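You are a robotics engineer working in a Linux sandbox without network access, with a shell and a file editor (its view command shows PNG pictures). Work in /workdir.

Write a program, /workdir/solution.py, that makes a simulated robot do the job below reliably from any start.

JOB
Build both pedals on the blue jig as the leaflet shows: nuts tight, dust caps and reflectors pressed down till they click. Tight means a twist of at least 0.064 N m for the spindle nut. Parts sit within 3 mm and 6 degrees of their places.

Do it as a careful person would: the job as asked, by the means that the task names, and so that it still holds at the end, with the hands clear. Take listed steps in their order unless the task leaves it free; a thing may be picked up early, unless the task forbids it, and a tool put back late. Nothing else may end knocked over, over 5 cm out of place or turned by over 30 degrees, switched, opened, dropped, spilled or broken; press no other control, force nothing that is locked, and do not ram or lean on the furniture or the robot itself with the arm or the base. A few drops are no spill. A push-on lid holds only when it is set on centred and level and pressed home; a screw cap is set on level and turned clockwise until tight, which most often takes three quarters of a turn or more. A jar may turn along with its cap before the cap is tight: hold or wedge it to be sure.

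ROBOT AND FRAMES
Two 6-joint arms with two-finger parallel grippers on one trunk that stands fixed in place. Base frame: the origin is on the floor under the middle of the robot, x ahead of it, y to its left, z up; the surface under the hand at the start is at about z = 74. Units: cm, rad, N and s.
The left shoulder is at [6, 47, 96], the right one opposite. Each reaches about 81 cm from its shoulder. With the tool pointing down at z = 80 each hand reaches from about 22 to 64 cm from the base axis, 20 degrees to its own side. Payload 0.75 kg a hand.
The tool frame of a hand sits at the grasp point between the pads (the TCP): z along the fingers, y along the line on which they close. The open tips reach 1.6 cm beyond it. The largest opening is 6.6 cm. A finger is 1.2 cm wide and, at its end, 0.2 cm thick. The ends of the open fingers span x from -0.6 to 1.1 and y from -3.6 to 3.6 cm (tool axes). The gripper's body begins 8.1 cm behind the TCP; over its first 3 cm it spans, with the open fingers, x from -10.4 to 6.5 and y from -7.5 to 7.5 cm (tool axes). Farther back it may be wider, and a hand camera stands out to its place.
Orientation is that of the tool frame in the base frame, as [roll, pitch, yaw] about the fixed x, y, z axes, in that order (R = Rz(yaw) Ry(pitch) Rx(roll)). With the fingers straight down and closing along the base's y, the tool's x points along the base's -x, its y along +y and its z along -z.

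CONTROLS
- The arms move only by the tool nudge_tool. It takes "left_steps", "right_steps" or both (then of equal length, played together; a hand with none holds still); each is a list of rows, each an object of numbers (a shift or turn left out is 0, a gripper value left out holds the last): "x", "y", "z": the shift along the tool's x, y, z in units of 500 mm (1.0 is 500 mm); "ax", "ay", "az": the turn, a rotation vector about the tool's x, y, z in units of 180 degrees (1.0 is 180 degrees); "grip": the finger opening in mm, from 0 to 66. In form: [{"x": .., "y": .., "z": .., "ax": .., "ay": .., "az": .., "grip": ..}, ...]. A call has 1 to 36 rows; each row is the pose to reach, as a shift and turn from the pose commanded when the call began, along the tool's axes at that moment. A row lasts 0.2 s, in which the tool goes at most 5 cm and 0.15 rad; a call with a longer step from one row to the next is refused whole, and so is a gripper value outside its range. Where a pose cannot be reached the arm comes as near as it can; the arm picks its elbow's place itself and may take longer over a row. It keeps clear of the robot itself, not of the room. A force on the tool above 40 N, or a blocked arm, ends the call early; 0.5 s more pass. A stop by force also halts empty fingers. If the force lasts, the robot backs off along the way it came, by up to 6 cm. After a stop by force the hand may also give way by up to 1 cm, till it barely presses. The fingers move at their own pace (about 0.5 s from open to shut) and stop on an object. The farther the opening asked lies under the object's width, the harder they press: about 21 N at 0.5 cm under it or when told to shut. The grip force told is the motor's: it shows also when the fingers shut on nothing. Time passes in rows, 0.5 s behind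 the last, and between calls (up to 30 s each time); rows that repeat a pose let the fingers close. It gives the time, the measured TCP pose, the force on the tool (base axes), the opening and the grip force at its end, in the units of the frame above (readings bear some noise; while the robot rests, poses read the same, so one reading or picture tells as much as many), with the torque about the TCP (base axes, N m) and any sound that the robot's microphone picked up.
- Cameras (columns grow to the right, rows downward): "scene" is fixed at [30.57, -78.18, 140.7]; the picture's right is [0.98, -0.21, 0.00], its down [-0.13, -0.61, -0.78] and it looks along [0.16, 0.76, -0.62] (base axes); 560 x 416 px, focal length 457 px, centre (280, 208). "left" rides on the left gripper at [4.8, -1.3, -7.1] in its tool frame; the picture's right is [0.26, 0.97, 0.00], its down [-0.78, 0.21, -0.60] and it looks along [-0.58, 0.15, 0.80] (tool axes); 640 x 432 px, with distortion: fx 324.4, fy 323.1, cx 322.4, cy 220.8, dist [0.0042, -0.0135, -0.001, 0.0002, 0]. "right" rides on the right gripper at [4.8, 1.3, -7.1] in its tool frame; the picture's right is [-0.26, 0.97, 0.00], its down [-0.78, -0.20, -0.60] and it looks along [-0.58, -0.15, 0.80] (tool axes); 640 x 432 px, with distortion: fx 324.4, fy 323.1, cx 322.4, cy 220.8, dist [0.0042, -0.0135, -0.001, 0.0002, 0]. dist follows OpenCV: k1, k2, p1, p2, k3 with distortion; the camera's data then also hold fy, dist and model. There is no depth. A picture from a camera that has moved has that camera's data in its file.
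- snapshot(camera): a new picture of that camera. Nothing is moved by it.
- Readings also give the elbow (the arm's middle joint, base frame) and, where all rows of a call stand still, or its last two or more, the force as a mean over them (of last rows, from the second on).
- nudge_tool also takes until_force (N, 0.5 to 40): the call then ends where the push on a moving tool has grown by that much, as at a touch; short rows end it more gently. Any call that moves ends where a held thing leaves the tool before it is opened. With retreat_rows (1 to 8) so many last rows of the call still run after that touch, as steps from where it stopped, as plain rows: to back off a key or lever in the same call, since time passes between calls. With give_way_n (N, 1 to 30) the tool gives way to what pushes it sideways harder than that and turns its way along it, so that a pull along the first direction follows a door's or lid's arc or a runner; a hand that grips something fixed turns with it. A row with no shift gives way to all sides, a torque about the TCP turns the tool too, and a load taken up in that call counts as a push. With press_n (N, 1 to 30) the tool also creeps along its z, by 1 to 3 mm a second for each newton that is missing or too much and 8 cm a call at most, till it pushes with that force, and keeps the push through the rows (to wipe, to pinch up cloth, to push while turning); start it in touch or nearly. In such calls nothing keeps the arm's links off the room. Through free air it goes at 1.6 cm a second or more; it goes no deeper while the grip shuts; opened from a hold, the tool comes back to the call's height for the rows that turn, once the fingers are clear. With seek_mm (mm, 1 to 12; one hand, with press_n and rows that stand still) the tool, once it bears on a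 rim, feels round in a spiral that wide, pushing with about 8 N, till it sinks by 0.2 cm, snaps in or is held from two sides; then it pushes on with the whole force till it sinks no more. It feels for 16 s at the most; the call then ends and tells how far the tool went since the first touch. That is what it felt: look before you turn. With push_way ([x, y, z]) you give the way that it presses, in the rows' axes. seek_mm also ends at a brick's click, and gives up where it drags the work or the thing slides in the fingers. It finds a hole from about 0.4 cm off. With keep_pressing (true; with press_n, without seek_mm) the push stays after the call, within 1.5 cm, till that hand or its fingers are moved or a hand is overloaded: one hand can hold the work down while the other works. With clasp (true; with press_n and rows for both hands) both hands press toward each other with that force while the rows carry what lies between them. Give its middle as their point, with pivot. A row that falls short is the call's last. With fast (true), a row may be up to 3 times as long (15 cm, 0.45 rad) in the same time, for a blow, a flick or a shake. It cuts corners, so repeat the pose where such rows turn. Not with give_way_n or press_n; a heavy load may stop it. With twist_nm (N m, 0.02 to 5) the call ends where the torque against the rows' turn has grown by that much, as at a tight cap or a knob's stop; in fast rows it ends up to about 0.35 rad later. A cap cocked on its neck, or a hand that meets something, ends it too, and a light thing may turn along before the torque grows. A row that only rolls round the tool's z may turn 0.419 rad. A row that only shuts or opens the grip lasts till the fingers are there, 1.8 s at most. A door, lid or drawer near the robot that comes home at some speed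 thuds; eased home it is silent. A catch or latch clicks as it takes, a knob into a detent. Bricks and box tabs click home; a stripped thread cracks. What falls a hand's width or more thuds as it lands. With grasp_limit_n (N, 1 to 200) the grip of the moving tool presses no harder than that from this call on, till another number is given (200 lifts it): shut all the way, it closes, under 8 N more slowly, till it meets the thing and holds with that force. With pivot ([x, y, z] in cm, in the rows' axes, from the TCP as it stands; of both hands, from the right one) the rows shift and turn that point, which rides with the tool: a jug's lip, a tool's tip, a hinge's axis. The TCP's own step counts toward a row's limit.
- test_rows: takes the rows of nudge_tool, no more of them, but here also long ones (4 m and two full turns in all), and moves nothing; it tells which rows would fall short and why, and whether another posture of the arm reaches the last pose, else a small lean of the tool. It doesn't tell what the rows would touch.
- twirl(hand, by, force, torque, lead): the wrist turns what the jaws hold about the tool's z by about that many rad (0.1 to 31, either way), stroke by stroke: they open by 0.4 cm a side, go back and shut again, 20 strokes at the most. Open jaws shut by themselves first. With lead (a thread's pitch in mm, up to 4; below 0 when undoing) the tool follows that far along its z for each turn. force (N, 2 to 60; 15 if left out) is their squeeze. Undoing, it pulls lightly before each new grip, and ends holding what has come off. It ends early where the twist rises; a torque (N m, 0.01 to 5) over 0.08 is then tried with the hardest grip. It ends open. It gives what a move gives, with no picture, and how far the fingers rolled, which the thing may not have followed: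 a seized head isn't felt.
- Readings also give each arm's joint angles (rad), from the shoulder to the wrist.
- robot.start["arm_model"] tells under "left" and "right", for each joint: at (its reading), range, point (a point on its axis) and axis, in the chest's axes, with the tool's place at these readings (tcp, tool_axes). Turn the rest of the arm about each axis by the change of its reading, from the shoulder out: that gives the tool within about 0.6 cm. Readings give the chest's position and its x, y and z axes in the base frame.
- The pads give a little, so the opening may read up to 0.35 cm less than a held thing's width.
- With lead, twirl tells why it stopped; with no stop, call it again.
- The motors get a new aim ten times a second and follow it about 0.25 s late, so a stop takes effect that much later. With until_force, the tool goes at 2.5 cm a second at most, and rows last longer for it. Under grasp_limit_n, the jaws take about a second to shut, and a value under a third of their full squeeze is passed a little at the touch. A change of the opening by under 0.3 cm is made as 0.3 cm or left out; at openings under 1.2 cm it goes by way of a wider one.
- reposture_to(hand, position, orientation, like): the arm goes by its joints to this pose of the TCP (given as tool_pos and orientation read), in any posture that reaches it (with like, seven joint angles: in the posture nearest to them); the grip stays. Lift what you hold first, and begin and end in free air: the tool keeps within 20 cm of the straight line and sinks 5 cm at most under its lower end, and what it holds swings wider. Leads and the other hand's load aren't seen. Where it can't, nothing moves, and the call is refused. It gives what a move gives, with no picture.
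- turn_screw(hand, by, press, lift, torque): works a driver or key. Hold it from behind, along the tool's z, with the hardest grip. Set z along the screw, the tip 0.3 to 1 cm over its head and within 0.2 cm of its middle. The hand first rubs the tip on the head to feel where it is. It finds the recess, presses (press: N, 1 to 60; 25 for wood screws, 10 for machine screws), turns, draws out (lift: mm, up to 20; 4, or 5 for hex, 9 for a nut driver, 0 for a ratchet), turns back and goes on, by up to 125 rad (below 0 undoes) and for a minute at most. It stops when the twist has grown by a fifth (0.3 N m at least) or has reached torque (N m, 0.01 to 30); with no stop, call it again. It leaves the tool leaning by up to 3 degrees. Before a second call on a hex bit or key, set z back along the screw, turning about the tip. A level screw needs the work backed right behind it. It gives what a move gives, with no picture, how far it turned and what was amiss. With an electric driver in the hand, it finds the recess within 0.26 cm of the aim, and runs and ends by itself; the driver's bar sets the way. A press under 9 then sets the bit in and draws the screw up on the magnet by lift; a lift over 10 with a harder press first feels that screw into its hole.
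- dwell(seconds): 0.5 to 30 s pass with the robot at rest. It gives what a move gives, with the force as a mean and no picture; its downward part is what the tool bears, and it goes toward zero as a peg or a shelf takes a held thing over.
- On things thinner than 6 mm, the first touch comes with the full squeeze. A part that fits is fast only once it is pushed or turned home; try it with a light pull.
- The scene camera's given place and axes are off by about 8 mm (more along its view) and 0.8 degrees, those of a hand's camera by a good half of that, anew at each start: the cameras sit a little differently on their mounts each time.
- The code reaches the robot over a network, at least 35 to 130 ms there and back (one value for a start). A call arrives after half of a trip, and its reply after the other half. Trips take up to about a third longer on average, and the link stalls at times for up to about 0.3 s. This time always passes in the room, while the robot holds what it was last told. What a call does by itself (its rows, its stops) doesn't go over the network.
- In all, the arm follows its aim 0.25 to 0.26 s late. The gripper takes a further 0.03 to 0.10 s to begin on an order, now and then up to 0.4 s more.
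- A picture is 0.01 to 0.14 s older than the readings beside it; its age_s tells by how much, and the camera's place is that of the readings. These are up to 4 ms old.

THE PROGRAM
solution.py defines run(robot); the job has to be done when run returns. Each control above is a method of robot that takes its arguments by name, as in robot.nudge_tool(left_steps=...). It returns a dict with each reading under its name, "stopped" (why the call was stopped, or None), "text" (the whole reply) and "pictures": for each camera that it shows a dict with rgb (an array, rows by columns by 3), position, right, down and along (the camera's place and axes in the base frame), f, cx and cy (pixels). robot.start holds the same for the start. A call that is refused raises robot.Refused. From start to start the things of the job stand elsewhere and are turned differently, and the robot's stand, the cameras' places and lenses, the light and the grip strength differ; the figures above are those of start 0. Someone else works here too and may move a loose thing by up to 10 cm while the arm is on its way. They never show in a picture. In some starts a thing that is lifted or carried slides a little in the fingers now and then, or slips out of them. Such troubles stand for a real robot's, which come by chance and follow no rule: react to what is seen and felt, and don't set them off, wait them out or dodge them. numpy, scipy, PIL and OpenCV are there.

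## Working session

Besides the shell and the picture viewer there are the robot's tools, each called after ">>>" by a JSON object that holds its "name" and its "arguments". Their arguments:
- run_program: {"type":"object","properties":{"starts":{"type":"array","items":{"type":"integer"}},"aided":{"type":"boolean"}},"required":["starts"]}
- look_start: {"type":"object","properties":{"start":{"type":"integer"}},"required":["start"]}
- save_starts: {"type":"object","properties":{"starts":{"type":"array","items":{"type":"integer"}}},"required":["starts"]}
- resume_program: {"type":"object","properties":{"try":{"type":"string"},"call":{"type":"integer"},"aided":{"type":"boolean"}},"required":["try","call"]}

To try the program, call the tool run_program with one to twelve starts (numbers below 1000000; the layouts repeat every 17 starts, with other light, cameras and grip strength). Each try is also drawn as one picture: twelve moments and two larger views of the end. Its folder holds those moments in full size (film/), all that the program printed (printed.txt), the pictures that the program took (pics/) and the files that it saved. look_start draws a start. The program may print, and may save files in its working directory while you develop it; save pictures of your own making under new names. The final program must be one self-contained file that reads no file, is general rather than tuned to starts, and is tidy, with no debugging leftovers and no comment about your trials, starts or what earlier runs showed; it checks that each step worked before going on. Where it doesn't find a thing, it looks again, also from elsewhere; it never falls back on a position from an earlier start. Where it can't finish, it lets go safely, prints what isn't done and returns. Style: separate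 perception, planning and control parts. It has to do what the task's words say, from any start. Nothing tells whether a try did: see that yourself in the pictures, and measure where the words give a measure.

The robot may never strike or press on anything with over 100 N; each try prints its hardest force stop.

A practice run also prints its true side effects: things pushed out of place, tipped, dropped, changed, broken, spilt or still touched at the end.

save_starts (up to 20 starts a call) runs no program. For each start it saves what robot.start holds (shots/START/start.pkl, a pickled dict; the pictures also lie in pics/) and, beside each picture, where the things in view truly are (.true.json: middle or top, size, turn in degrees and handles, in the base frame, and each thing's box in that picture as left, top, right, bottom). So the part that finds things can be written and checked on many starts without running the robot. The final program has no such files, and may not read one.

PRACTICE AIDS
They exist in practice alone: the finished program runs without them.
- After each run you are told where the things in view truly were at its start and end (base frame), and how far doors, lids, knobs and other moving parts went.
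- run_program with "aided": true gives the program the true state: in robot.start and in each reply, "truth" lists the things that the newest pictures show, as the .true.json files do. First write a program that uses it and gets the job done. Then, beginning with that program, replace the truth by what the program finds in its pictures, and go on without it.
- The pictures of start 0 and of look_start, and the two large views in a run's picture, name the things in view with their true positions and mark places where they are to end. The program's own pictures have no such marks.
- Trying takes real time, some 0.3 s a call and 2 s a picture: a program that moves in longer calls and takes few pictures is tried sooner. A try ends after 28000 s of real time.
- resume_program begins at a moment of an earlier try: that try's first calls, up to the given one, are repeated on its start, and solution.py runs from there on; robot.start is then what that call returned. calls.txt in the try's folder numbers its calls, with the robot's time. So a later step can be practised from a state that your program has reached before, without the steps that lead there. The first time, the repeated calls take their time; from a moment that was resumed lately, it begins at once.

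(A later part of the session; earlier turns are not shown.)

```bash
cd /workdir; ls runs | tail -12; wc -l src/*.py; cat dev/drop.py tmp/opt.py
```

```text
044_start128
044_start129
044_start130
044_start131
045_start112
045_start113
045_start114
045_start115
045_start116
045_start117
045_start118
045_start119
    88 src/p0_head.py
   118 src/p1_shape.py
   112 src/p2_things.py
   120 src/p3_filter.py
   274 src/p4_view.py
   140 src/p5_hand.py
   388 src/p6_scene.py
   453 src/p7_plan.py
   114 src/p8_arm.py
   392 src/p9_skills.py
   280 src/pa_job.py
  2479 total
def prepare(job):
    """practice of the recovery: some parts are let go once on their way"""
    seed = int(abs(job.robot.start['left_tool_pos'][0] * 1e4 + job.robot.start['pictures']['left']['f'] * 1e3)); rng = np.random.default_rng(seed + SALT); side = 1 if seed % 2 else -1
    dropped = set()
    def some(r, j): j.places = [p for p in j.places if (BOTH or p.pedal.side == side) and Job.STEPS.index(p.kind) <= Job.STEPS.index(LAST)]
    hook(Job, 'explore', after=some)
    Job.tighten = lambda j, place: None
    Job.straighten = lambda j, pedal: None
    inner = Worker.insert
    def insert(w, place, goal):
        if place.part not in dropped and place.end != -1 and place.kind in KINDS:
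            dropped.add(place.part); part = place.part
            path = w.planner.route(w.hand, place.pose(place.fit.entry + 1.6, place.yaw_of(goal)) @ inverse(part.local), w.hand.gap, part)
            k = int(rng.integers(1, max(2, len(path) - 2)))
            w.arm.follow(path[:k]); w.arm.follow(path[k:k + 2], grip=part.grasp.width + 1); w.arm.follow(path[k + 2:] or path[-1:]); w.arm.grip(0)
            say('DROP', where(part), k, len(path)); w.load_gap = 99; w._check(False)
        inner(w, place, goal)
    Worker.insert = insert
    def stop(*a):
        if REC.clock > LIMIT: raise Halt
    hook(Job, 'build', before=stop); hook(Job, 'find', before=stop)
SALT, BOTH, LAST, KINDS, LIMIT = 0, True, 'body', ('spindle', 'body'), 1300
```

```bash
cd /workdir; cat dev/rec.py; for s in 113 114; do echo == $s; grep -E "MISHAP|STOP|DROP|FIND|leads|spot|plan|END|Traceback" runs/045_start$s/log.txt | cut -c1-220 | head -70; done
```

```text
# ---- development only ----
import pickle, time, sys, types, os, traceback
np.set_printoptions(suppress=True, precision=2, linewidth=200)
LOG = open('log.txt', 'a', buffering=1)
import builtins
def say(*a): builtins.print('#%d' % REC.count, *a, file=LOG)
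def print(*a):
    say('PRINT', *a)
    if not a[0].startswith('Mishap'): builtins.print(str(a[0])[-300:] if 'Not done' not in a[0] else a[0][:90])
class Recorder:
    def __init__(s, robot, first=0): s.r, s.start, s.Refused, s.count, s.clock, s.calls = robot, robot.start, robot.Refused, first, 0, open('calls.pkl', 'wb')
    def __getattr__(s, name):
        if name.startswith('__'): raise AttributeError(name)
        def call(**kw):
            out = getattr(s.r, name)(**kw); s.count += 1; s.clock = out.get('clock', s.clock); s.last = out
            slim = dict(out, pictures={k: {a: b for a, b in p.items() if a != 'rgb'} for k, p in out.get('pictures', {}).items()}); slim.pop('text', None)
            pickle.dump((s.count, name, kw, slim), s.calls); s.calls.flush()
            if out.get('stopped'): say('STOP', out['stopped'])
            for k in out:
                if 'hear' in k or 'reach' in k: say(k, out[k])
            return out
        return call
class _P(pickle.Pickler):
    def persistent_id(s, o):
        if isinstance(o, Recorder): return 'robot'
        if isinstance(o, type) and globals().get(o.__name__) is o and o.__name__ not in ('ConvexHull', 'Rotation'): return 'class ' + o.__name__
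        for k, v in SHAPES.items():
            if o is v: return 'shape ' + k
def checkpoint(job):
    os.makedirs('ck', exist_ok=True)
    with open('ck/%d.pkl' % REC.count, 'wb') as f: _P(f).dump(job)
def restore(path, robot):
    class U(pickle.Unpickler):
        def persistent_load(s, k): return robot if k == 'robot' else globals()[k[6:]] if k.startswith('class') else SHAPES[k[6:]]
    return U(open(path, 'rb')).load()
def draw(view):
    os.makedirs('v', exist_ok=True); zero = view.belief.zero()
    cv2.imwrite('v/%d.jpg' % view.number, view.rgb[..., ::-1], [cv2.IMWRITE_JPEG_QUALITY, 96])
    pts = [view._motion(o, zero)[0] for o in view.outlines([t for t in view.things if t.name != 'tray' or 1], zero, 4.0)]
    np.save('v/%d.npy' % view.number, np.vstack(pts).astype(np.float32) if pts else np.zeros((0, 2)))
def hook(cls, name, before=None, after=None):
    inner = cls.__dict__[name]; static = isinstance(inner, staticmethod); inner = getattr(cls, name)
    def f(*a, **k):
        if before: before(*a, **k)
        r = inner(*a, **k)
        if after: after(r, *a, **k)
        return r
    setattr(cls, name, staticmethod(f) if static else f)
def att(T): return 'az %.0f lean %.0f at %s' % (math.atan2(T[1, 2], T[0, 2]) / DEG, math.atan2(-T[2, 0], -T[2, 2]) / DEG, T[:3, 3].round(1))
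def where(p): return '%s %s %s tilt %.0f yaw %.0f' % (p.name, p.state, p.centre.round(1), angle_between(p.axis, EZ) / DEG, math.atan2(p.pose[1, 0], p.pose[0, 0]) / DEG)
def instrument():
    def numbered(r, scene, hand): r.number = REC.count; r.notes = []
    hook(Scene, 'view', after=numbered)
    hook(View, 'fit', after=lambda r, v, things, *a: hasattr(v, 'notes') and v.count and v.notes.append('%s %.2f/%d' % (things[0].name[:5], r, v.count)))
    hook(View, 'track', after=lambda r, v, t, *a: say('  track %s %.2f/%d' % (t.name, r, v.count), (t.local[:3, 3], turn_vector(t.local[:3, :3]) / DEG) if t.parent and t.state == 'held' else where(t)) or (t.state != 'held' and draw(v)))
    hook(Worker, 'look', after=lambda v, w, *a, **k: (say('  look', w.hand.name, *v.notes), draw(v)))
    hook(Scene, 'spot', after=lambda r, s, p, views, *a: (say('spot', r, where(p), [(v.number, v.notes[-1]) for v in views[-3:] if v.notes]), [draw(v.recall(s.things)) for v in views]))
    hook(Hunt, 'leads', after=lambda r, h, *a: say('leads', [apply(T, h.shape.middle).round(1) for T in r]))
    hook(Job, 'leg', after=lambda l, s, place, detour=None: l.hand is None or say('plan %.1f' % l.cost, l.hand.name, 'final' if l.final else 'REST', 'pt', l.grasp.point, 'skew %.0f way %s' % (np.linalg.norm(l.grasp.skew) / DEG, l.grasp.ways[0]), att(place.part.pose @ l.grasp.tool), '->', att(l.target @ l.grasp.tool)))
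    hook(Worker, '_feel', after=lambda r, w, place, *a: say(' feel', r[0][:2] * 10, 'h %.2f up %.2f' % r[1:], 'F', w.hand.force))
    hook(Worker, '_sink', after=lambda r, w, place, *a: say(' sunk to %.2f' % w._offset(place)[1], 'F', w.hand.force))
    hook(Worker, 'settle', after=lambda r, w, T, pt, *a: say('  settled', (apply(w.hand.tool.pose, pt) - apply(T, pt)) * 10, 'F', w.hand.force))
    hook(Arm, 'grip', after=lambda r, a, o, *x, **k: say('  grip', o, 'gap', a.hand.gap, 'N', a.hand.squeeze, 'Fz', a.hand.force[2], 'tz', a.hand.torque[2]))
    hook(Arm, 'push', after=lambda r, a, T, pt, way, fs: say(' push', max(fs), r, (apply(a.hand.tool.pose, pt) - apply(T, pt)) * 10, 'F', a.hand.force, 'gap', a.hand.gap))
    hook(Worker, '_twist', after=lambda r, w, idle: say('  twist %.3f' % r, 'gap', w.hand.gap, 'Fz', w.hand.force[2], 'z %.2f' % w.hand.latest[2, 3]))
    hook(Worker, '_stroke', after=lambda r, w, t, step, idle: say(' stroke', 'tight' if r else 'free' if w.hand.gap > 1.05 else 'lost', 'from %.0f' % (step / DEG), 'n', len(idle)))
    hook(Job, 'bring_forward', before=lambda j, place: say('== FORWARD', place))
    for n in ('inspect', 'pick', 'insert', 'set_down', 'press', 'sweep', 'tighten'): hook(Worker, n, before=lambda w, *a, n=n: say(n.upper(), w.hand.name))
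    hook(Worker, 'sweep', after=lambda r, w, body, by, *a: say('swept by %.0f' % (by / DEG), where(body)))
    hook(Job, 'find', before=lambda j, p, *a: say('FIND', where(p)))
    hook(Job, 'build', before=lambda j, place: (say('== BUILD', place, 't=%.0f cpu=%.0f' % (REC.clock, time.process_time())), checkpoint(j)))
    hook(Job, 'explore', after=lambda r, j: (say('jig', j.scene.jig.position, 'leaflet', j.scene.leaflet.position), checkpoint(j)))
    def mishap(s, *a): Exception.__init__(s, *a); say('MISHAP', *a)
    Mishap.__init__ = mishap
class Halt(Exception): pass
def run(robot):
    global REC
    REC = Recorder(robot); instrument(); path = globals().get('RESUME')
    if path: REC.count = int(os.path.basename(path)[:-4])
    job = restore(path, REC) if path else Job(REC)
    if 'prepare' in globals(): prepare(job)
    try: job.work()
    except Halt: pass
    except Exception: say(traceback.format_exc()); print(traceback.format_exc()[-600:])
    say('END t=%.0f cpu=%.0f' % (REC.clock, time.process_time())); checkpoint(job); job.finish()
== 113
#27 spot True body free [40.2 18.9 78.3] tilt 0 yaw 113 [(23, 'body 0.90/305'), (25, 'leafl 0.84/64'), (27, 'leafl 0.77/53')]
#27 spot True cap free [ 70.4 -25.4  75. ] tilt 1 yaw -159 [(23, 'body 0.90/305'), (25, 'cap 0.86/51'), (27, 'cap 0.93/50')]
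#27 spot True body free [ 37.8 -25.2  78.3] tilt 0 yaw -121 [(23, 'body 0.90/305'), (25, 'cap 0.86/51'), (27, 'cap 0.93/50')]
#27 spot True cap free [57.3 48.7 75. ] tilt 0 yaw -147 [(23, 'body 0.90/305'), (25, 'cap 0.09/7'), (27, 'cap 0.93/50')]
#27 plan 0.9 left final pt [0.  0.  4.2] skew 0 way 0 az -16 lean 35 at [67.7 23.3 80.2] -> az -80 lean 35 at [54.1 12.8 80.5]
#30 plan 0.9 left final pt [0.  0.  4.2] skew 0 way 0 az -16 lean 35 at [67.7 23.3 80.2] -> az -80 lean 35 at [54.1 12.8 80.5]
#42 plan 0.3 left final pt [0.  0.  4.2] skew 0 way 0 az -16 lean 35 at [67.8 23.3 83.2] -> az -80 lean 34 at [54.1 12.8 80.6]
#46 DROP spindle held [54.2 12.7 85.2] tilt 0 yaw -60 2 18
#46 MISHAP the spindle has left the fingers
#50 FIND spindle lost [54.2 12.7 85.2] tilt 0 yaw -60
#58 leads [array([67.9, 23.6, 81.9]), array([40.2, 22.2, 74.7]), array([72.9, 32.3, 80.3])]
#58 MISHAP neither hand gets there
#61 MISHAP neither hand gets there
#64 MISHAP neither hand gets there
#66 spot True spindle free [67.7 23.2 81.7] tilt 0 yaw 142 [(61, 'spind 0.79/81'), (64, 'spind 0.84/77'), (66, 'spind 0.89/55')]
#66 plan 0.9 left final pt [0.  0.  4.2] skew 0 way 0 az -29 lean 35 at [67.7 23.2 80.2] -> az 10 lean 35 at [54.  12.7 80.5]
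#68 spot True spindle free [74.1 20.5 80.3] tilt 1 yaw -57 [(68, 'spind 0.52/155')]
#68 plan 3.9 left final pt [0.  0.  4.2] skew 0 way 0 az -16 lean 49 at [74.  20.6 78.7] -> az -80 lean 49 at [54.1 12.8 80.4]
#70 MISHAP the spindle is no longer there
#71 FIND spindle lost [74.1 20.5 80.3] tilt 1 yaw -57
#71 MISHAP neither hand gets there
#73 MISHAP neither hand gets there
#76 MISHAP neither hand gets there
#79 leads [array([66.9, 19.5, 81.7]), array([54.4, 17.6, 75.1])]
#79 MISHAP neither hand gets there
#81 MISHAP neither hand gets there
#84 MISHAP neither hand gets there
#87 spot True spindle free [67.7 23.3 81.7] tilt 0 yaw 5 [(81, 'spind 0.85/73'), (84, 'spind 0.81/85'), (87, 'spind 0.83/34')]
#87 plan 0.9 left final pt [0.  0.  4.2] skew 0 way 0 az -15 lean 35 at [67.7 23.3 80.2] -> az -80 lean 35 at [54.1 12.8 80.5]
#89 spot True spindle free [68.  23.2 81.7] tilt 1 yaw 5 [(89, 'spind 0.82/204')]
#89 plan 0.9 left final pt [0.  0.  4.2] skew 0 way 0 az -15 lean 34 at [67.9 23.2 80.2] -> az -80 lean 35 at [54.  12.8 80.5]
#106 plan 0.3 left final pt [0.  0.  4.2] skew 0 way 0 az -14 lean 36 at [67.8 23.2 83. ] -> az -81 lean 34 at [54.1 12.7 80.7]
#334 MISHAP the spindle does not go in
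#334 plan 0.5 left final pt [0.  0.  4.2] skew 0 way 0 az -98 lean 34 at [54.1 12.9 83.4] -> az -76 lean 41 at [54.  12.9 80.3]
#804 MISHAP the spindle does not go in
#804 plan 0.4 left final pt [0.  0.  4.2] skew 0 way 0 az -96 lean 35 at [53.8 12.8 83. ] -> az -73 lean 39 at [54.  12.9 79.9]
#940 MISHAP the spindle does not go in
#940 plan 0.6 left final pt [0.  0.  4.2] skew 0 way 0 az -74 lean 36 at [54.  12.7 82.7] -> az -74 lean 43 at [54.1 12.5 79.8]
#1001 MISHAP the spindle does not go in
#1010 spot True spindle free [46.9 52.3 75.1] tilt 89 yaw -8 [(1010, 'spind 0.58/258')]
#1010 END t=1303 cpu=169
== 114
#27 spot True body free [66.8  9.2 78.3] tilt 0 yaw -121 [(23, 'body 0.85/346'), (25, 'body 0.68/299'), (27, 'leafl 0.52/106')]
#27 spot True cap free [62.  -2.6 75. ] tilt 0 yaw -136 [(23, 'body 0.85/346'), (25, 'body 0.68/299'), (27, 'leafl 0.52/106')]
#27 spot True body free [ 43.2 -42.   78.4] tilt 0 yaw 11 [(23, 'body 0.85/346'), (25, 'body 0.68/299'), (27, 'body 0.86/247')]
#27 spot True cap free [48.4 13.  75. ] tilt 0 yaw -137 [(23, 'body 0.85/346'), (25, 'body 0.68/299'), (27, 'body 0.86/247')]
#27 plan 0.9 left final pt [0.  0.  4.2] skew 0 way 0 az -14 lean 35 at [66.3 21.9 80.2] -> az -10 lean 35 at [53.8  7.6 80.5]
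#30 plan 0.9 left final pt [0.  0.  4.2] skew 0 way 0 az -14 lean 35 at [66.3 21.9 80.2] -> az -10 lean 35 at [53.8  7.6 80.5]
#48 plan 0.4 left final pt [0.  0.  4.2] skew 0 way 0 az -12 lean 37 at [66.3 21.8 83.3] -> az -9 lean 35 at [53.8  7.7 80.6]
#52 DROP spindle held [53.9  7.4 85.2] tilt 0 yaw -0 6 10
#52 MISHAP the spindle has left the fingers
#56 FIND spindle lost [53.9  7.4 85.2] tilt 0 yaw -0
#64 leads [array([57.8,  4.8, 76.5]), array([66.2,  5. , 75.7])]
#74 spot True spindle free [58.1  4.8 76.6] tilt 70 yaw 113 [(67, 'spind 0.71/151'), (71, 'spind 0.87/118'), (74, 'spind 0.73/150')]
#74 plan 10.5 left final pt [0.  0.  4.2] skew 0 way 0 az -36 lean -19 at [59.6  4.9 76.1] -> az 10 lean 49 at [53.8  7.7 80.4]
#77 spot True spindle free [58.2  4.8 76.6] tilt 70 yaw 113 [(77, 'spind 0.69/229')]
#77 plan 10.8 left final pt [0.  0.  4.2] skew 0 way 0 az -36 lean -19 at [59.7  4.9 76. ] -> az 10 lean 49 at [53.8  7.7 80.4]
#94 plan 1.7 left final pt [0.  0.  4.2] skew 0 way 0 az -37 lean -19 at [60.1  4.3 79. ] -> az 10 lean 51 at [53.9  7.7 80.3]
#353 MISHAP the spindle does not go in
#353 plan 2.7 left final pt [0.  0.  4.2] skew 0 way 0 az 21 lean 53 at [54.   7.6 83.4] -> az 12 lean 56 at [53.8  7.7 80.2]
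#697 MISHAP the spindle does not go in
#697 plan 5.8 left final pt [0.  0.  4.2] skew 0 way 0 az 22 lean 56 at [54.5  8.  83. ] -> az 15 lean 68 at [54.6  7.9 79.9]
#992 MISHAP the spindle does not go in
#992 END t=1459 cpu=160
#1001 spot True spindle free [44.3  9.  80.4] tilt 4 yaw -56 [(1001, 'spind 0.80/256')]
```

```bash
cd /workdir; cat src/p9_skills.py
```

```text
# ======================================================================================
# Control: what one hand does with the parts
# ======================================================================================

THIN = ('seal', 'washer', 'reflector')
GUIDED = 0.5
ON_HEXAGON = 1.05
STROKE = 48 * DEG
NUT_SQUEEZE = 20
NUT_GAPS = (1.05, 1.37)
TIGHT = 0.08


class Worker:
    """The skills of one arm. Each checks its own result and raises a Mishap where that is wrong."""

    TOUCH, JAMMED, BLOCKED = 3.5, 5.5, 16.0
    SLIPS = (spread([0.015, 0.005, 0.015], [0.15, 0.5, 0.15]), spread([0.15, 0.02, 0.15], [1, 5, 1]),
             spread([0.5, 0.03, 0.5], [2, 14, 2]))
    SHIFTS = (spread([0.02, 0.02, 0], [0, 0, 0.3]), spread([0.3, 0.3, 0.03], [1, 1, 5]))

    def __init__(self, robot, scene, planner, hand):
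        self.scene, self.planner, self.hand, self.arm = scene, planner, hand, Arm(robot, hand)
        self.load, self.load_gap, self.parked = None, 0.0, False

    # ----- moving and looking

    def _check(self, done):
        if self.load and self.hand.gap < 0.4 * self.load_gap:
            part, self.load = self.load, None
            part.lose()
            raise Mishap(f'the {part.name} has left the fingers')
        if not done:
            raise Mishap(f'the {self.hand.name} arm was stopped')

    def move(self, target, step=2.5, **options):
        self._check(self.arm.move(target, step, **options))

    def travel(self, target, grip=None):
        self.parked = False
        path = self.planner.route(self.hand, target, max(self.hand.gap, grip or 0), self.load)
        self._check(self.arm.follow(path, grip=grip))

    def settle(self, target, point, across=0.08, height=0.08, tries=6):
        """Trims until a point of the tool is where it is at a target pose, or the tool is blocked."""
        for _ in range(tries):
            error = apply(target, point) - apply(self.hand.tool.pose, point)
            if np.hypot(*error[:2]) < across and abs(error[2]) < height or np.linalg.norm(self.hand.force) > self.BLOCKED:
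                break
            self._check(self.arm.edge(point, 0.7 * error[:2], -0.7 * error[2] * (abs(error[2]) > height)))

    def back_off(self, way):
        """Draws the empty fingers back along themselves."""
        target = backed(self.hand.tool.pose, way)
        if self.hand.reaches(target):
            self.arm.move(target, 1.2)

    def park(self):
        if not self.parked:
            spot = np.array([31, 53 * self.hand.side, 103])
            options = [pose(spot, tool_axes(0.25 * self.hand.side, 0.25) @ rz(roll * DEG)) for roll in range(0, 360, 20)]
            self.travel(min(filter(self.hand.reaches, options),
                            key=lambda tool: abs(self.hand.joints_for(tool)[5] - 0.8 * self.hand.joints[5])))
            self.parked = True

    def look(self, skip=None, spun=None):
        """Takes a picture, and fits to it the load, a body that may have spun, and the fixed things."""
        view = self.scene.view(self.hand)
        if self.load:
            grip = pose(apply(self.load.pose, self.load.grasp.point), self.hand.tool.pose[:3, :3])
            view.track(self.load, self.SLIPS, grip)
        if spun:
            self.scene.follow_spin(view, spun)
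        self.scene.anchor(view, [skip, spun])
        return view

    # ----- taking and putting down

    def inspect(self, part, grasp):
        """Goes near a part and finds out exactly how it stands."""
        self.travel(self.planner.grasp_pose(part.pose, grasp, 1), grasp.opening)
        view = self.look(part)
        self.scene.check_loose(view, part)
        if part.parent:
            self._sight(part, view)
        elif not self.scene.spot(part, [view], part.centre, 18):
            raise Mishap(f'the {part.name} is no longer there')

    def _sight(self, part, view):
        """Fits a part that is about to be taken; it is gone if neither its edges nor its colours show."""
        support = view.track(part, self.SHIFTS, pose(part.centre), 0.4)
        if support < 0.4 and view.count > 12 and (support < 0.15 or view.presence(part) < 0.85):
            part.lose()
            raise Mishap(f'the {part.name} is no longer there')

    def pick(self, part, grasp):
        def target(share=0.0):
            return self.planner.grasp_pose(part.pose, grasp, share)

        pad, planned, before = apply(inverse(grasp.tool), grasp.point), target(), target(0.6)
        self.travel(before, grasp.opening)
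        try:
            self._sight(part, self.look(part))
            self.move(target(0.3), 1.2)
            self._sight(part, self.look(part))
            self.move(raised(target(0.04), 0.25), 0.8)
            self.settle(raised(target(), 0.25), pad, 0.12, 0.2, 3)
            self._sight(part, self.look(part))
            self.settle(raised(target(), -0.15 * (part.parent is None and part.name in THIN)), pad)
            self.arm.grip(0, 2, grasp_limit_n=GRIP_LIMITS.get(part.name, 200))
            if not max(0.12, grasp.width - 0.36) < self.hand.gap < grasp.width + 0.3:
                self.arm.grip(grasp.opening)
                part.loosen(self.SHIFTS[1], pose(part.centre))
                raise Mishap(f'the fingers missed the {part.name}')
            self._lift(part, grasp)
        except Mishap:
            part.failures.append(planned)
            self.arm.move(before, 1.2)
            raise

    def _lift(self, part, grasp):
        """Lifts a gripped part clear. If it jams in its holder and takes the tray along, both are put back."""
        tray, gripped = part.parent, self.hand.tool.pose
        self._take_up(part, grasp)
        self.move(raised(gripped, LIFT), 0.6)
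        if tray and self.hand.force[2] < -self.JAMMED and self.scene.view(self.hand).match([tray])[0] < 0.3:
            self.move(gripped, 0.4, free=False)
            self._let_go().reset(tray, part.home, self.SHIFTS[0])
            part.state = 'free'
            tray.loosen(SHOVES[0])
            raise Mishap(f'the {part.name} jams in its holder')
        self.look()

    def _take_up(self, part, grasp):
        """From now on the part rides with the tool, centred and squared by the pads."""
        tool, tray = self.hand.tool, part.parent
        part.attach(tool)
        part.local = part.local @ pose(grasp.point, turn(grasp.skew)) @ pose(-grasp.point)
        part.loosen(spread([0.05, 0.15, 0.05], 1.5 + np.linalg.norm(grasp.skew) / DEG / 4), pose(apply(part.pose, grasp.point), tool.pose[:3, :3]))
        local, rows = part.seen_from(tool)
        self.scene.belief.observe([(rows[:3] - skew(local[:3, :3] @ grasp.point) @ rows[3:])[1], -(skew(local[:3, 2]) @ rows[3:])[1]],
                                  [-apply(local, grasp.point)[1], -local[1, 2]], np.array([0.02, DEG]))
        part.state, part.holder, part.grasp = 'held', self.hand, grasp
        self.load, self.load_gap = part, self.hand.gap
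        if tray:
            tray.loosen(spread([0.08, 0.08, 0], [0, 0, 0.3]))

    def _let_go(self):
        part, self.load = self.load, None
        self.arm.grip(max(part.grasp.width + 1.0, 1.6))
        part.holder = None
        return part

    def set_down(self, goal):
        """Puts the load on the table."""
        def target(height):
            tool = goal @ inverse(self.load.local)
            return raised(tool, height + max(0, TABLE - apply(tool, PAD)[:, 2].min()))

        self.travel(target(LIFT))
        self.look()
        self.move(target(0.5), 0.6)
        self.settle(target(0.4), self.load.local[:3, 3], 0.3, 0.15, 3)
        for height in (0.0, -0.25, -0.5):
            self.move(target(height), 0.3, free=False)
            if self.hand.force[2] > self.TOUCH:
                break
        self.move(target(0), 0.3, free=False)
        part = self._let_go()
        part.reset(None, goal, self.SHIFTS[1])
        part.state = 'free'
        self.back_off(STAND_OFF)
        if not self.scene.spot(part, [self.look(part)], part.centre, 18):
            raise Mishap(f'the {part.name} did not stay where it was put')

    # ----- fitting

    def _offset(self, place):
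        """How far the load lies beside the way into its place, and the height of its foot there. What counts is
        the point that meets the rim or, once the place guides the load, the point that the fingers hold."""
        local = inverse(place.base.pose) @ self.load.pose
        depth = place.fit.entry - local[2, 3]
        along = self.load.grasp.point[2] if depth > GUIDED else max(depth, 0)
        beside = (apply(local, along * EZ) - place.local(0)[:3, 3]) * [1, 1, 0]
        return place.base.pose[:3, :3] @ beside, local[2, 3]

    def _feel(self, place, rise=0.0):
        """The offset as a picture shows it while the load may be moving the pedal, and how far that is lifted."""
        place.pedal.rock(0 if place.kind == 'spindle' else 1.2, rise)
        self.look(spun=place.pedal.body)
        found = *self._offset(place), place.pedal.sway.local[2, 3]
        place.pedal.rock(0)
        return found

    def _caught(self, place, target):
        """Whether the nut has caught its thread: lifted a little, it then takes the spindle along."""
        for aim in (0.35, 0.55, 0.75):
            self.move(target(place.fit.entry + aim), 0.6, free=False)
            if self._offset(place)[1] > place.fit.entry + 0.25:
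                break
        _, height, rise = self._feel(place, 0.3)
        return rise > max(0.2, height - place.fit.entry + 0.25)

    def _sink(self, place, target, aim):
        """Lowers the load until it is deep enough to let go, or bears on something."""
        fit, stride = place.fit, 0.9
        while aim > fit.release - 0.8:
            aim = max(aim - stride, fit.release) if aim > fit.release else aim - 0.25
            self.move(target(aim), 0.3 if stride < 1 else 0.4, free=False, rest=0)
            height = self._offset(place)[1]
            if height < fit.release + 0.15 or (self.hand.force[2] > self.TOUCH and height - aim > 0.25) or height - aim > 1:
                return
            stride = 0.3 if height - aim > 0.25 or height > fit.entry - 0.3 else 1.2

    def _twists(self, place, start, span):
        """Turns about the socket, in small steps from a start to either side, for which there is room and reach."""
        pivot, tool, steps = place.pose(0), self.hand.tool.pose, []
        for way in (1, -1):
            for angle in way * np.arange(3, span + 1, 3) * DEG:
                turned = pivot @ pose(axes=rz(angle)) @ inverse(pivot) @ tool
                if not self.hand.reaches(turned) or self.planner.room(self.hand, turned, self.hand.gap)[0] < 0.8:
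                    break
                steps.append(start + angle)
            steps += steps[-2::-1] if way > 0 else []
        return steps + [start]

    def insert(self, place, goal):
        """Lowers the load into its place. Where it meets a rim it is lifted off, moved over and lowered again.
        The tool keeps the load upright until that is guided; from then on the load may pivot in the pads.
        A spindle that bears on its hexagon is twisted until it sinks."""
        def target(height):
            upright, held = place.pose(height, yaw + twist), self.load.grasp.point
            axes = (upright @ inverse(self.load.local if hold is None else hold))[:3, :3]
            return pose(apply(upright, held) + lead - axes @ apply(self.load.local, held), axes)

        fit, yaw, clicks = place.fit, place.yaw_of(goal), self.arm.clicks
        hold, lead, twist, twisted = None, np.zeros(3), 0.0, False
        self.travel(target(fit.entry + 1.6))
        self.look(spun=place.pedal.body)
        height = fit.entry
        self.move(target(height + 0.9), 0.6)
        self.look()
        for hop in range(18):
            self.move(target(height + 0.4), 0.6, free=False, rest=0)
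            if hop == 0:
                lead -= 0.7 * self._feel(place)[0]
            before = self.load.local if hold is None else hold
            self._sink(place, target, height + 0.4)
            beside, height, _ = self._feel(place)
            place.clicked = place.kind in SNAPS and self.arm.clicks > clicks
            deep = height < fit.deep + 0.025 * hop * (place.kind in SNAPS)
            inside = place.clicked or deep and np.linalg.norm(beside) < fit.snug * (1 + hop / 8)
            if self._caught(place, target) if place.kind == 'nut' and not (inside and hop > 8) else inside:
                break
            lead = np.clip(lead - 0.5 * beside, -0.6, 0.6)
            hold = before if height < fit.entry - GUIDED else None
            if place.kind == 'spindle' and height < ON_HEXAGON:
                for twist in self._twists(place, twist, 33 if twisted else 9):
                    self.move(target(height - 0.6), 0.6, free=False, rest=0)
                    if self._offset(place)[1] < height - 0.3:
                        height -= 0.6
                        break
                twisted = True
        else:
            self.move(target(fit.entry + 1.6), 0.6, free=False)
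            raise Mishap(f'the {place.kind} does not go in')
        hold = before
        self.move(target(height), 0.3, free=False)
        self._leave(place, yaw)

    def _leave(self, place, yaw):
        """Lets go of the load and sees that it has come to rest in its place."""
        part = self._let_go()
        place.take(yaw)
        place.pedal.seat.loosen(spread([0.02, 0.02, 0], [0.1, 0.1, 0]))
        for way in (3.5, 3.0):
            self.back_off(way)
            if self.scene.confirms(self.look(part, place.pedal.body), part):
                return
        part.lose()
        raise Mishap(f'the {part.name} is not in its place')

    # ----- working on what is built

    def press(self, part, pedal, axes):
        """Presses a part's top with shut fingertips, ever harder, and tells whether it clicked.
        The push aims at the socket, so that it doesn't rock the spindle."""
        def target(height):
            return raised(pad_pose(apply(part.pose, part.shape.points[:, 2].max() * EZ), axes, 0.02), height)

        tip, clicks, on_top = pad_point(axes, 0.02), self.arm.clicks, True
        self.travel(target(2))
        self.arm.grip(0, grasp_limit_n=200)
        self.look(spun=pedal.body)
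        self.move(target(0.6), 0.6)
        self.look(spun=pedal.body)
        self.settle(target(0.35), tip, 0.08, 0.15, 4)
        self.settle(target(-0.15), tip, tries=3)
        touch, way = self.hand.tool.pose, unit(pedal.seat.position - apply(target(0), tip))
        for force in range(16, SNAPS[part.name].force + 1, 8):
            done = self.arm.push(touch, tip, way, [*np.linspace(5, force, 1 + force // 5), force, force, force / 2, 4])
            beside = apply(self.hand.tool.pose, tip) - apply(target(0), tip)
            on_top = beside[2] > -0.3 and np.hypot(*beside[:2]) < 0.6
            if self.arm.clicks > clicks or not (done and on_top):
                break
        self.move(target(2), 0.8)
        if self.arm.clicks == clicks and not on_top:
            raise Mishap(f'the fingertips slid off the {part.name}')
        return self.arm.clicks > clicks

    def sweep(self, body, by, end, axes):
        """Pushes the body round on its spindle by an angle."""
        def target(angle):
            return push_pose(body.pose, angle, np.sign(by), end, axes)

        start = -RUN_UP * np.sign(by)
        self.travel(raised(target(start), 3))
        self.arm.grip(0, grasp_limit_n=200)
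        before = body.local
        self.look(spun=body)
        by -= turn_vector(body.local[:3, :3] @ before[:3, :3].T)[2]
        self.move(target(start), 0.8)
        self.settle(target(start), FINGER_TIP * EZ, 0.3, 0.15, 3)
        angles = np.linspace(start, by, 2 + int(abs(by - start) / (4 * DEG)))
        last = target(by + start / 3)
        self._check(self.arm.follow([self.hand.joints_for(target(angle)) for angle in angles[1:]], free=False))
        body.local = body.local @ pose(axes=rz(by))
        self.move(raised(last, 3), 0.8)
        self.look(spun=body)

    def _twist(self, idle):
        """How much harder than in idle strokes the fingers twist; a high reading is repeated, as one alone is noisy."""
        if len(idle) < 5:
            return 0.0
        readings = [self.hand.torque[2] - np.median(idle)]
        while len(readings) < 5 and np.mean(readings) > TIGHT / 2:
            self.arm.wait()
            readings.append(self.hand.torque[2] - np.median(idle))
        return np.mean(readings)

    def _stroke(self, target, step, idle):
        """Grips the nut and turns it on in steps, small ones once it resists; tells whether it got tight."""
        done, turned = self.arm.grip(0, grasp_limit_n=NUT_SQUEEZE), 0.0
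        while self.hand.gap > NUT_GAPS[0]:
            self._check(done)
            twist = self._twist(idle)
            resists = twist > TIGHT / 2
            if twist < TIGHT and turned >= STROKE + 12 * DEG * resists:
                idle += [] if resists else [self.hand.torque[2]]
                break
            ahead = turned + 6 * DEG if resists else min(turned + step, STROKE)
            angles = np.linspace(turned, ahead, 2 + int((ahead - turned) / (8.1 * DEG)))[1:]
            done = self.arm.follow([self.hand.joints_for(raised(target(angle), -0.15)) for angle in angles], free=False, rest=0)
            if twist >= TIGHT and turned > 0:
                return True
            turned = ahead
        return False

    def tighten(self, nut, pedal, axes, idle):
        """Runs the nut down in strokes until the fingers twist it hard enough; idle gathers the twist of free strokes.
        The fingers grip lower after sliding off the nut, and higher while their gap is that of the washer under it."""
        def target(turned):
            middle = max(nut.local[2, 3] + 0.3, NUT_HOME + 0.5) + lift
            return pad_pose(apply(pedal.sway.pose, middle * EZ), rz(-turned) @ axes, 0.4)

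        lift, wide, missed = 0.0, 0, 0
        self.travel(backed(target(0), 4), 2.3)
        self.look(spun=pedal.body)
        self.move(backed(target(0), 1.5), 1.2)
        for stroke in range(70):
            if stroke % 4 == 0 or missed:
                nut.loosen(spread([0, 0, 0.03], [0, 0, 15]))
                view = self.look(spun=pedal.body)
                if missed > 2 and not self.scene.confirms(view, nut):
                    nut.lose()
                    raise Mishap('the nut has come off')
            self.move(target(0), 2.9)
            self.settle(target(0), pad_point(axes, 0.4), 0.15, 0.1, 4)
            near = nut.local[2, 3] < NUT_HOME + 0.14
            try:
                tight, gap = self._stroke(target, STROKE / 4 if near else STROKE, idle), self.hand.gap
            finally:
                self.arm.grip(2.3)
            if tight:
                return
            wide, missed = (wide + 1) * (gap > NUT_GAPS[1]), (missed + 1) * (gap < NUT_GAPS[0])
            lift = np.clip(lift + 0.05 * (wide > 3) - 0.08 * (missed > 0), -0.3, 0.2)
            if not missed:
                closing = (inverse(pedal.sway.pose) @ self.hand.tool.pose)[:2, 1]
                nut.local = pose(max(nut.local[2, 3] - NUT_PITCH / 6, NUT_HOME) * EZ, rz(math.atan2(*closing[::-1])))
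        raise Mishap('the nut does not get tight')
```

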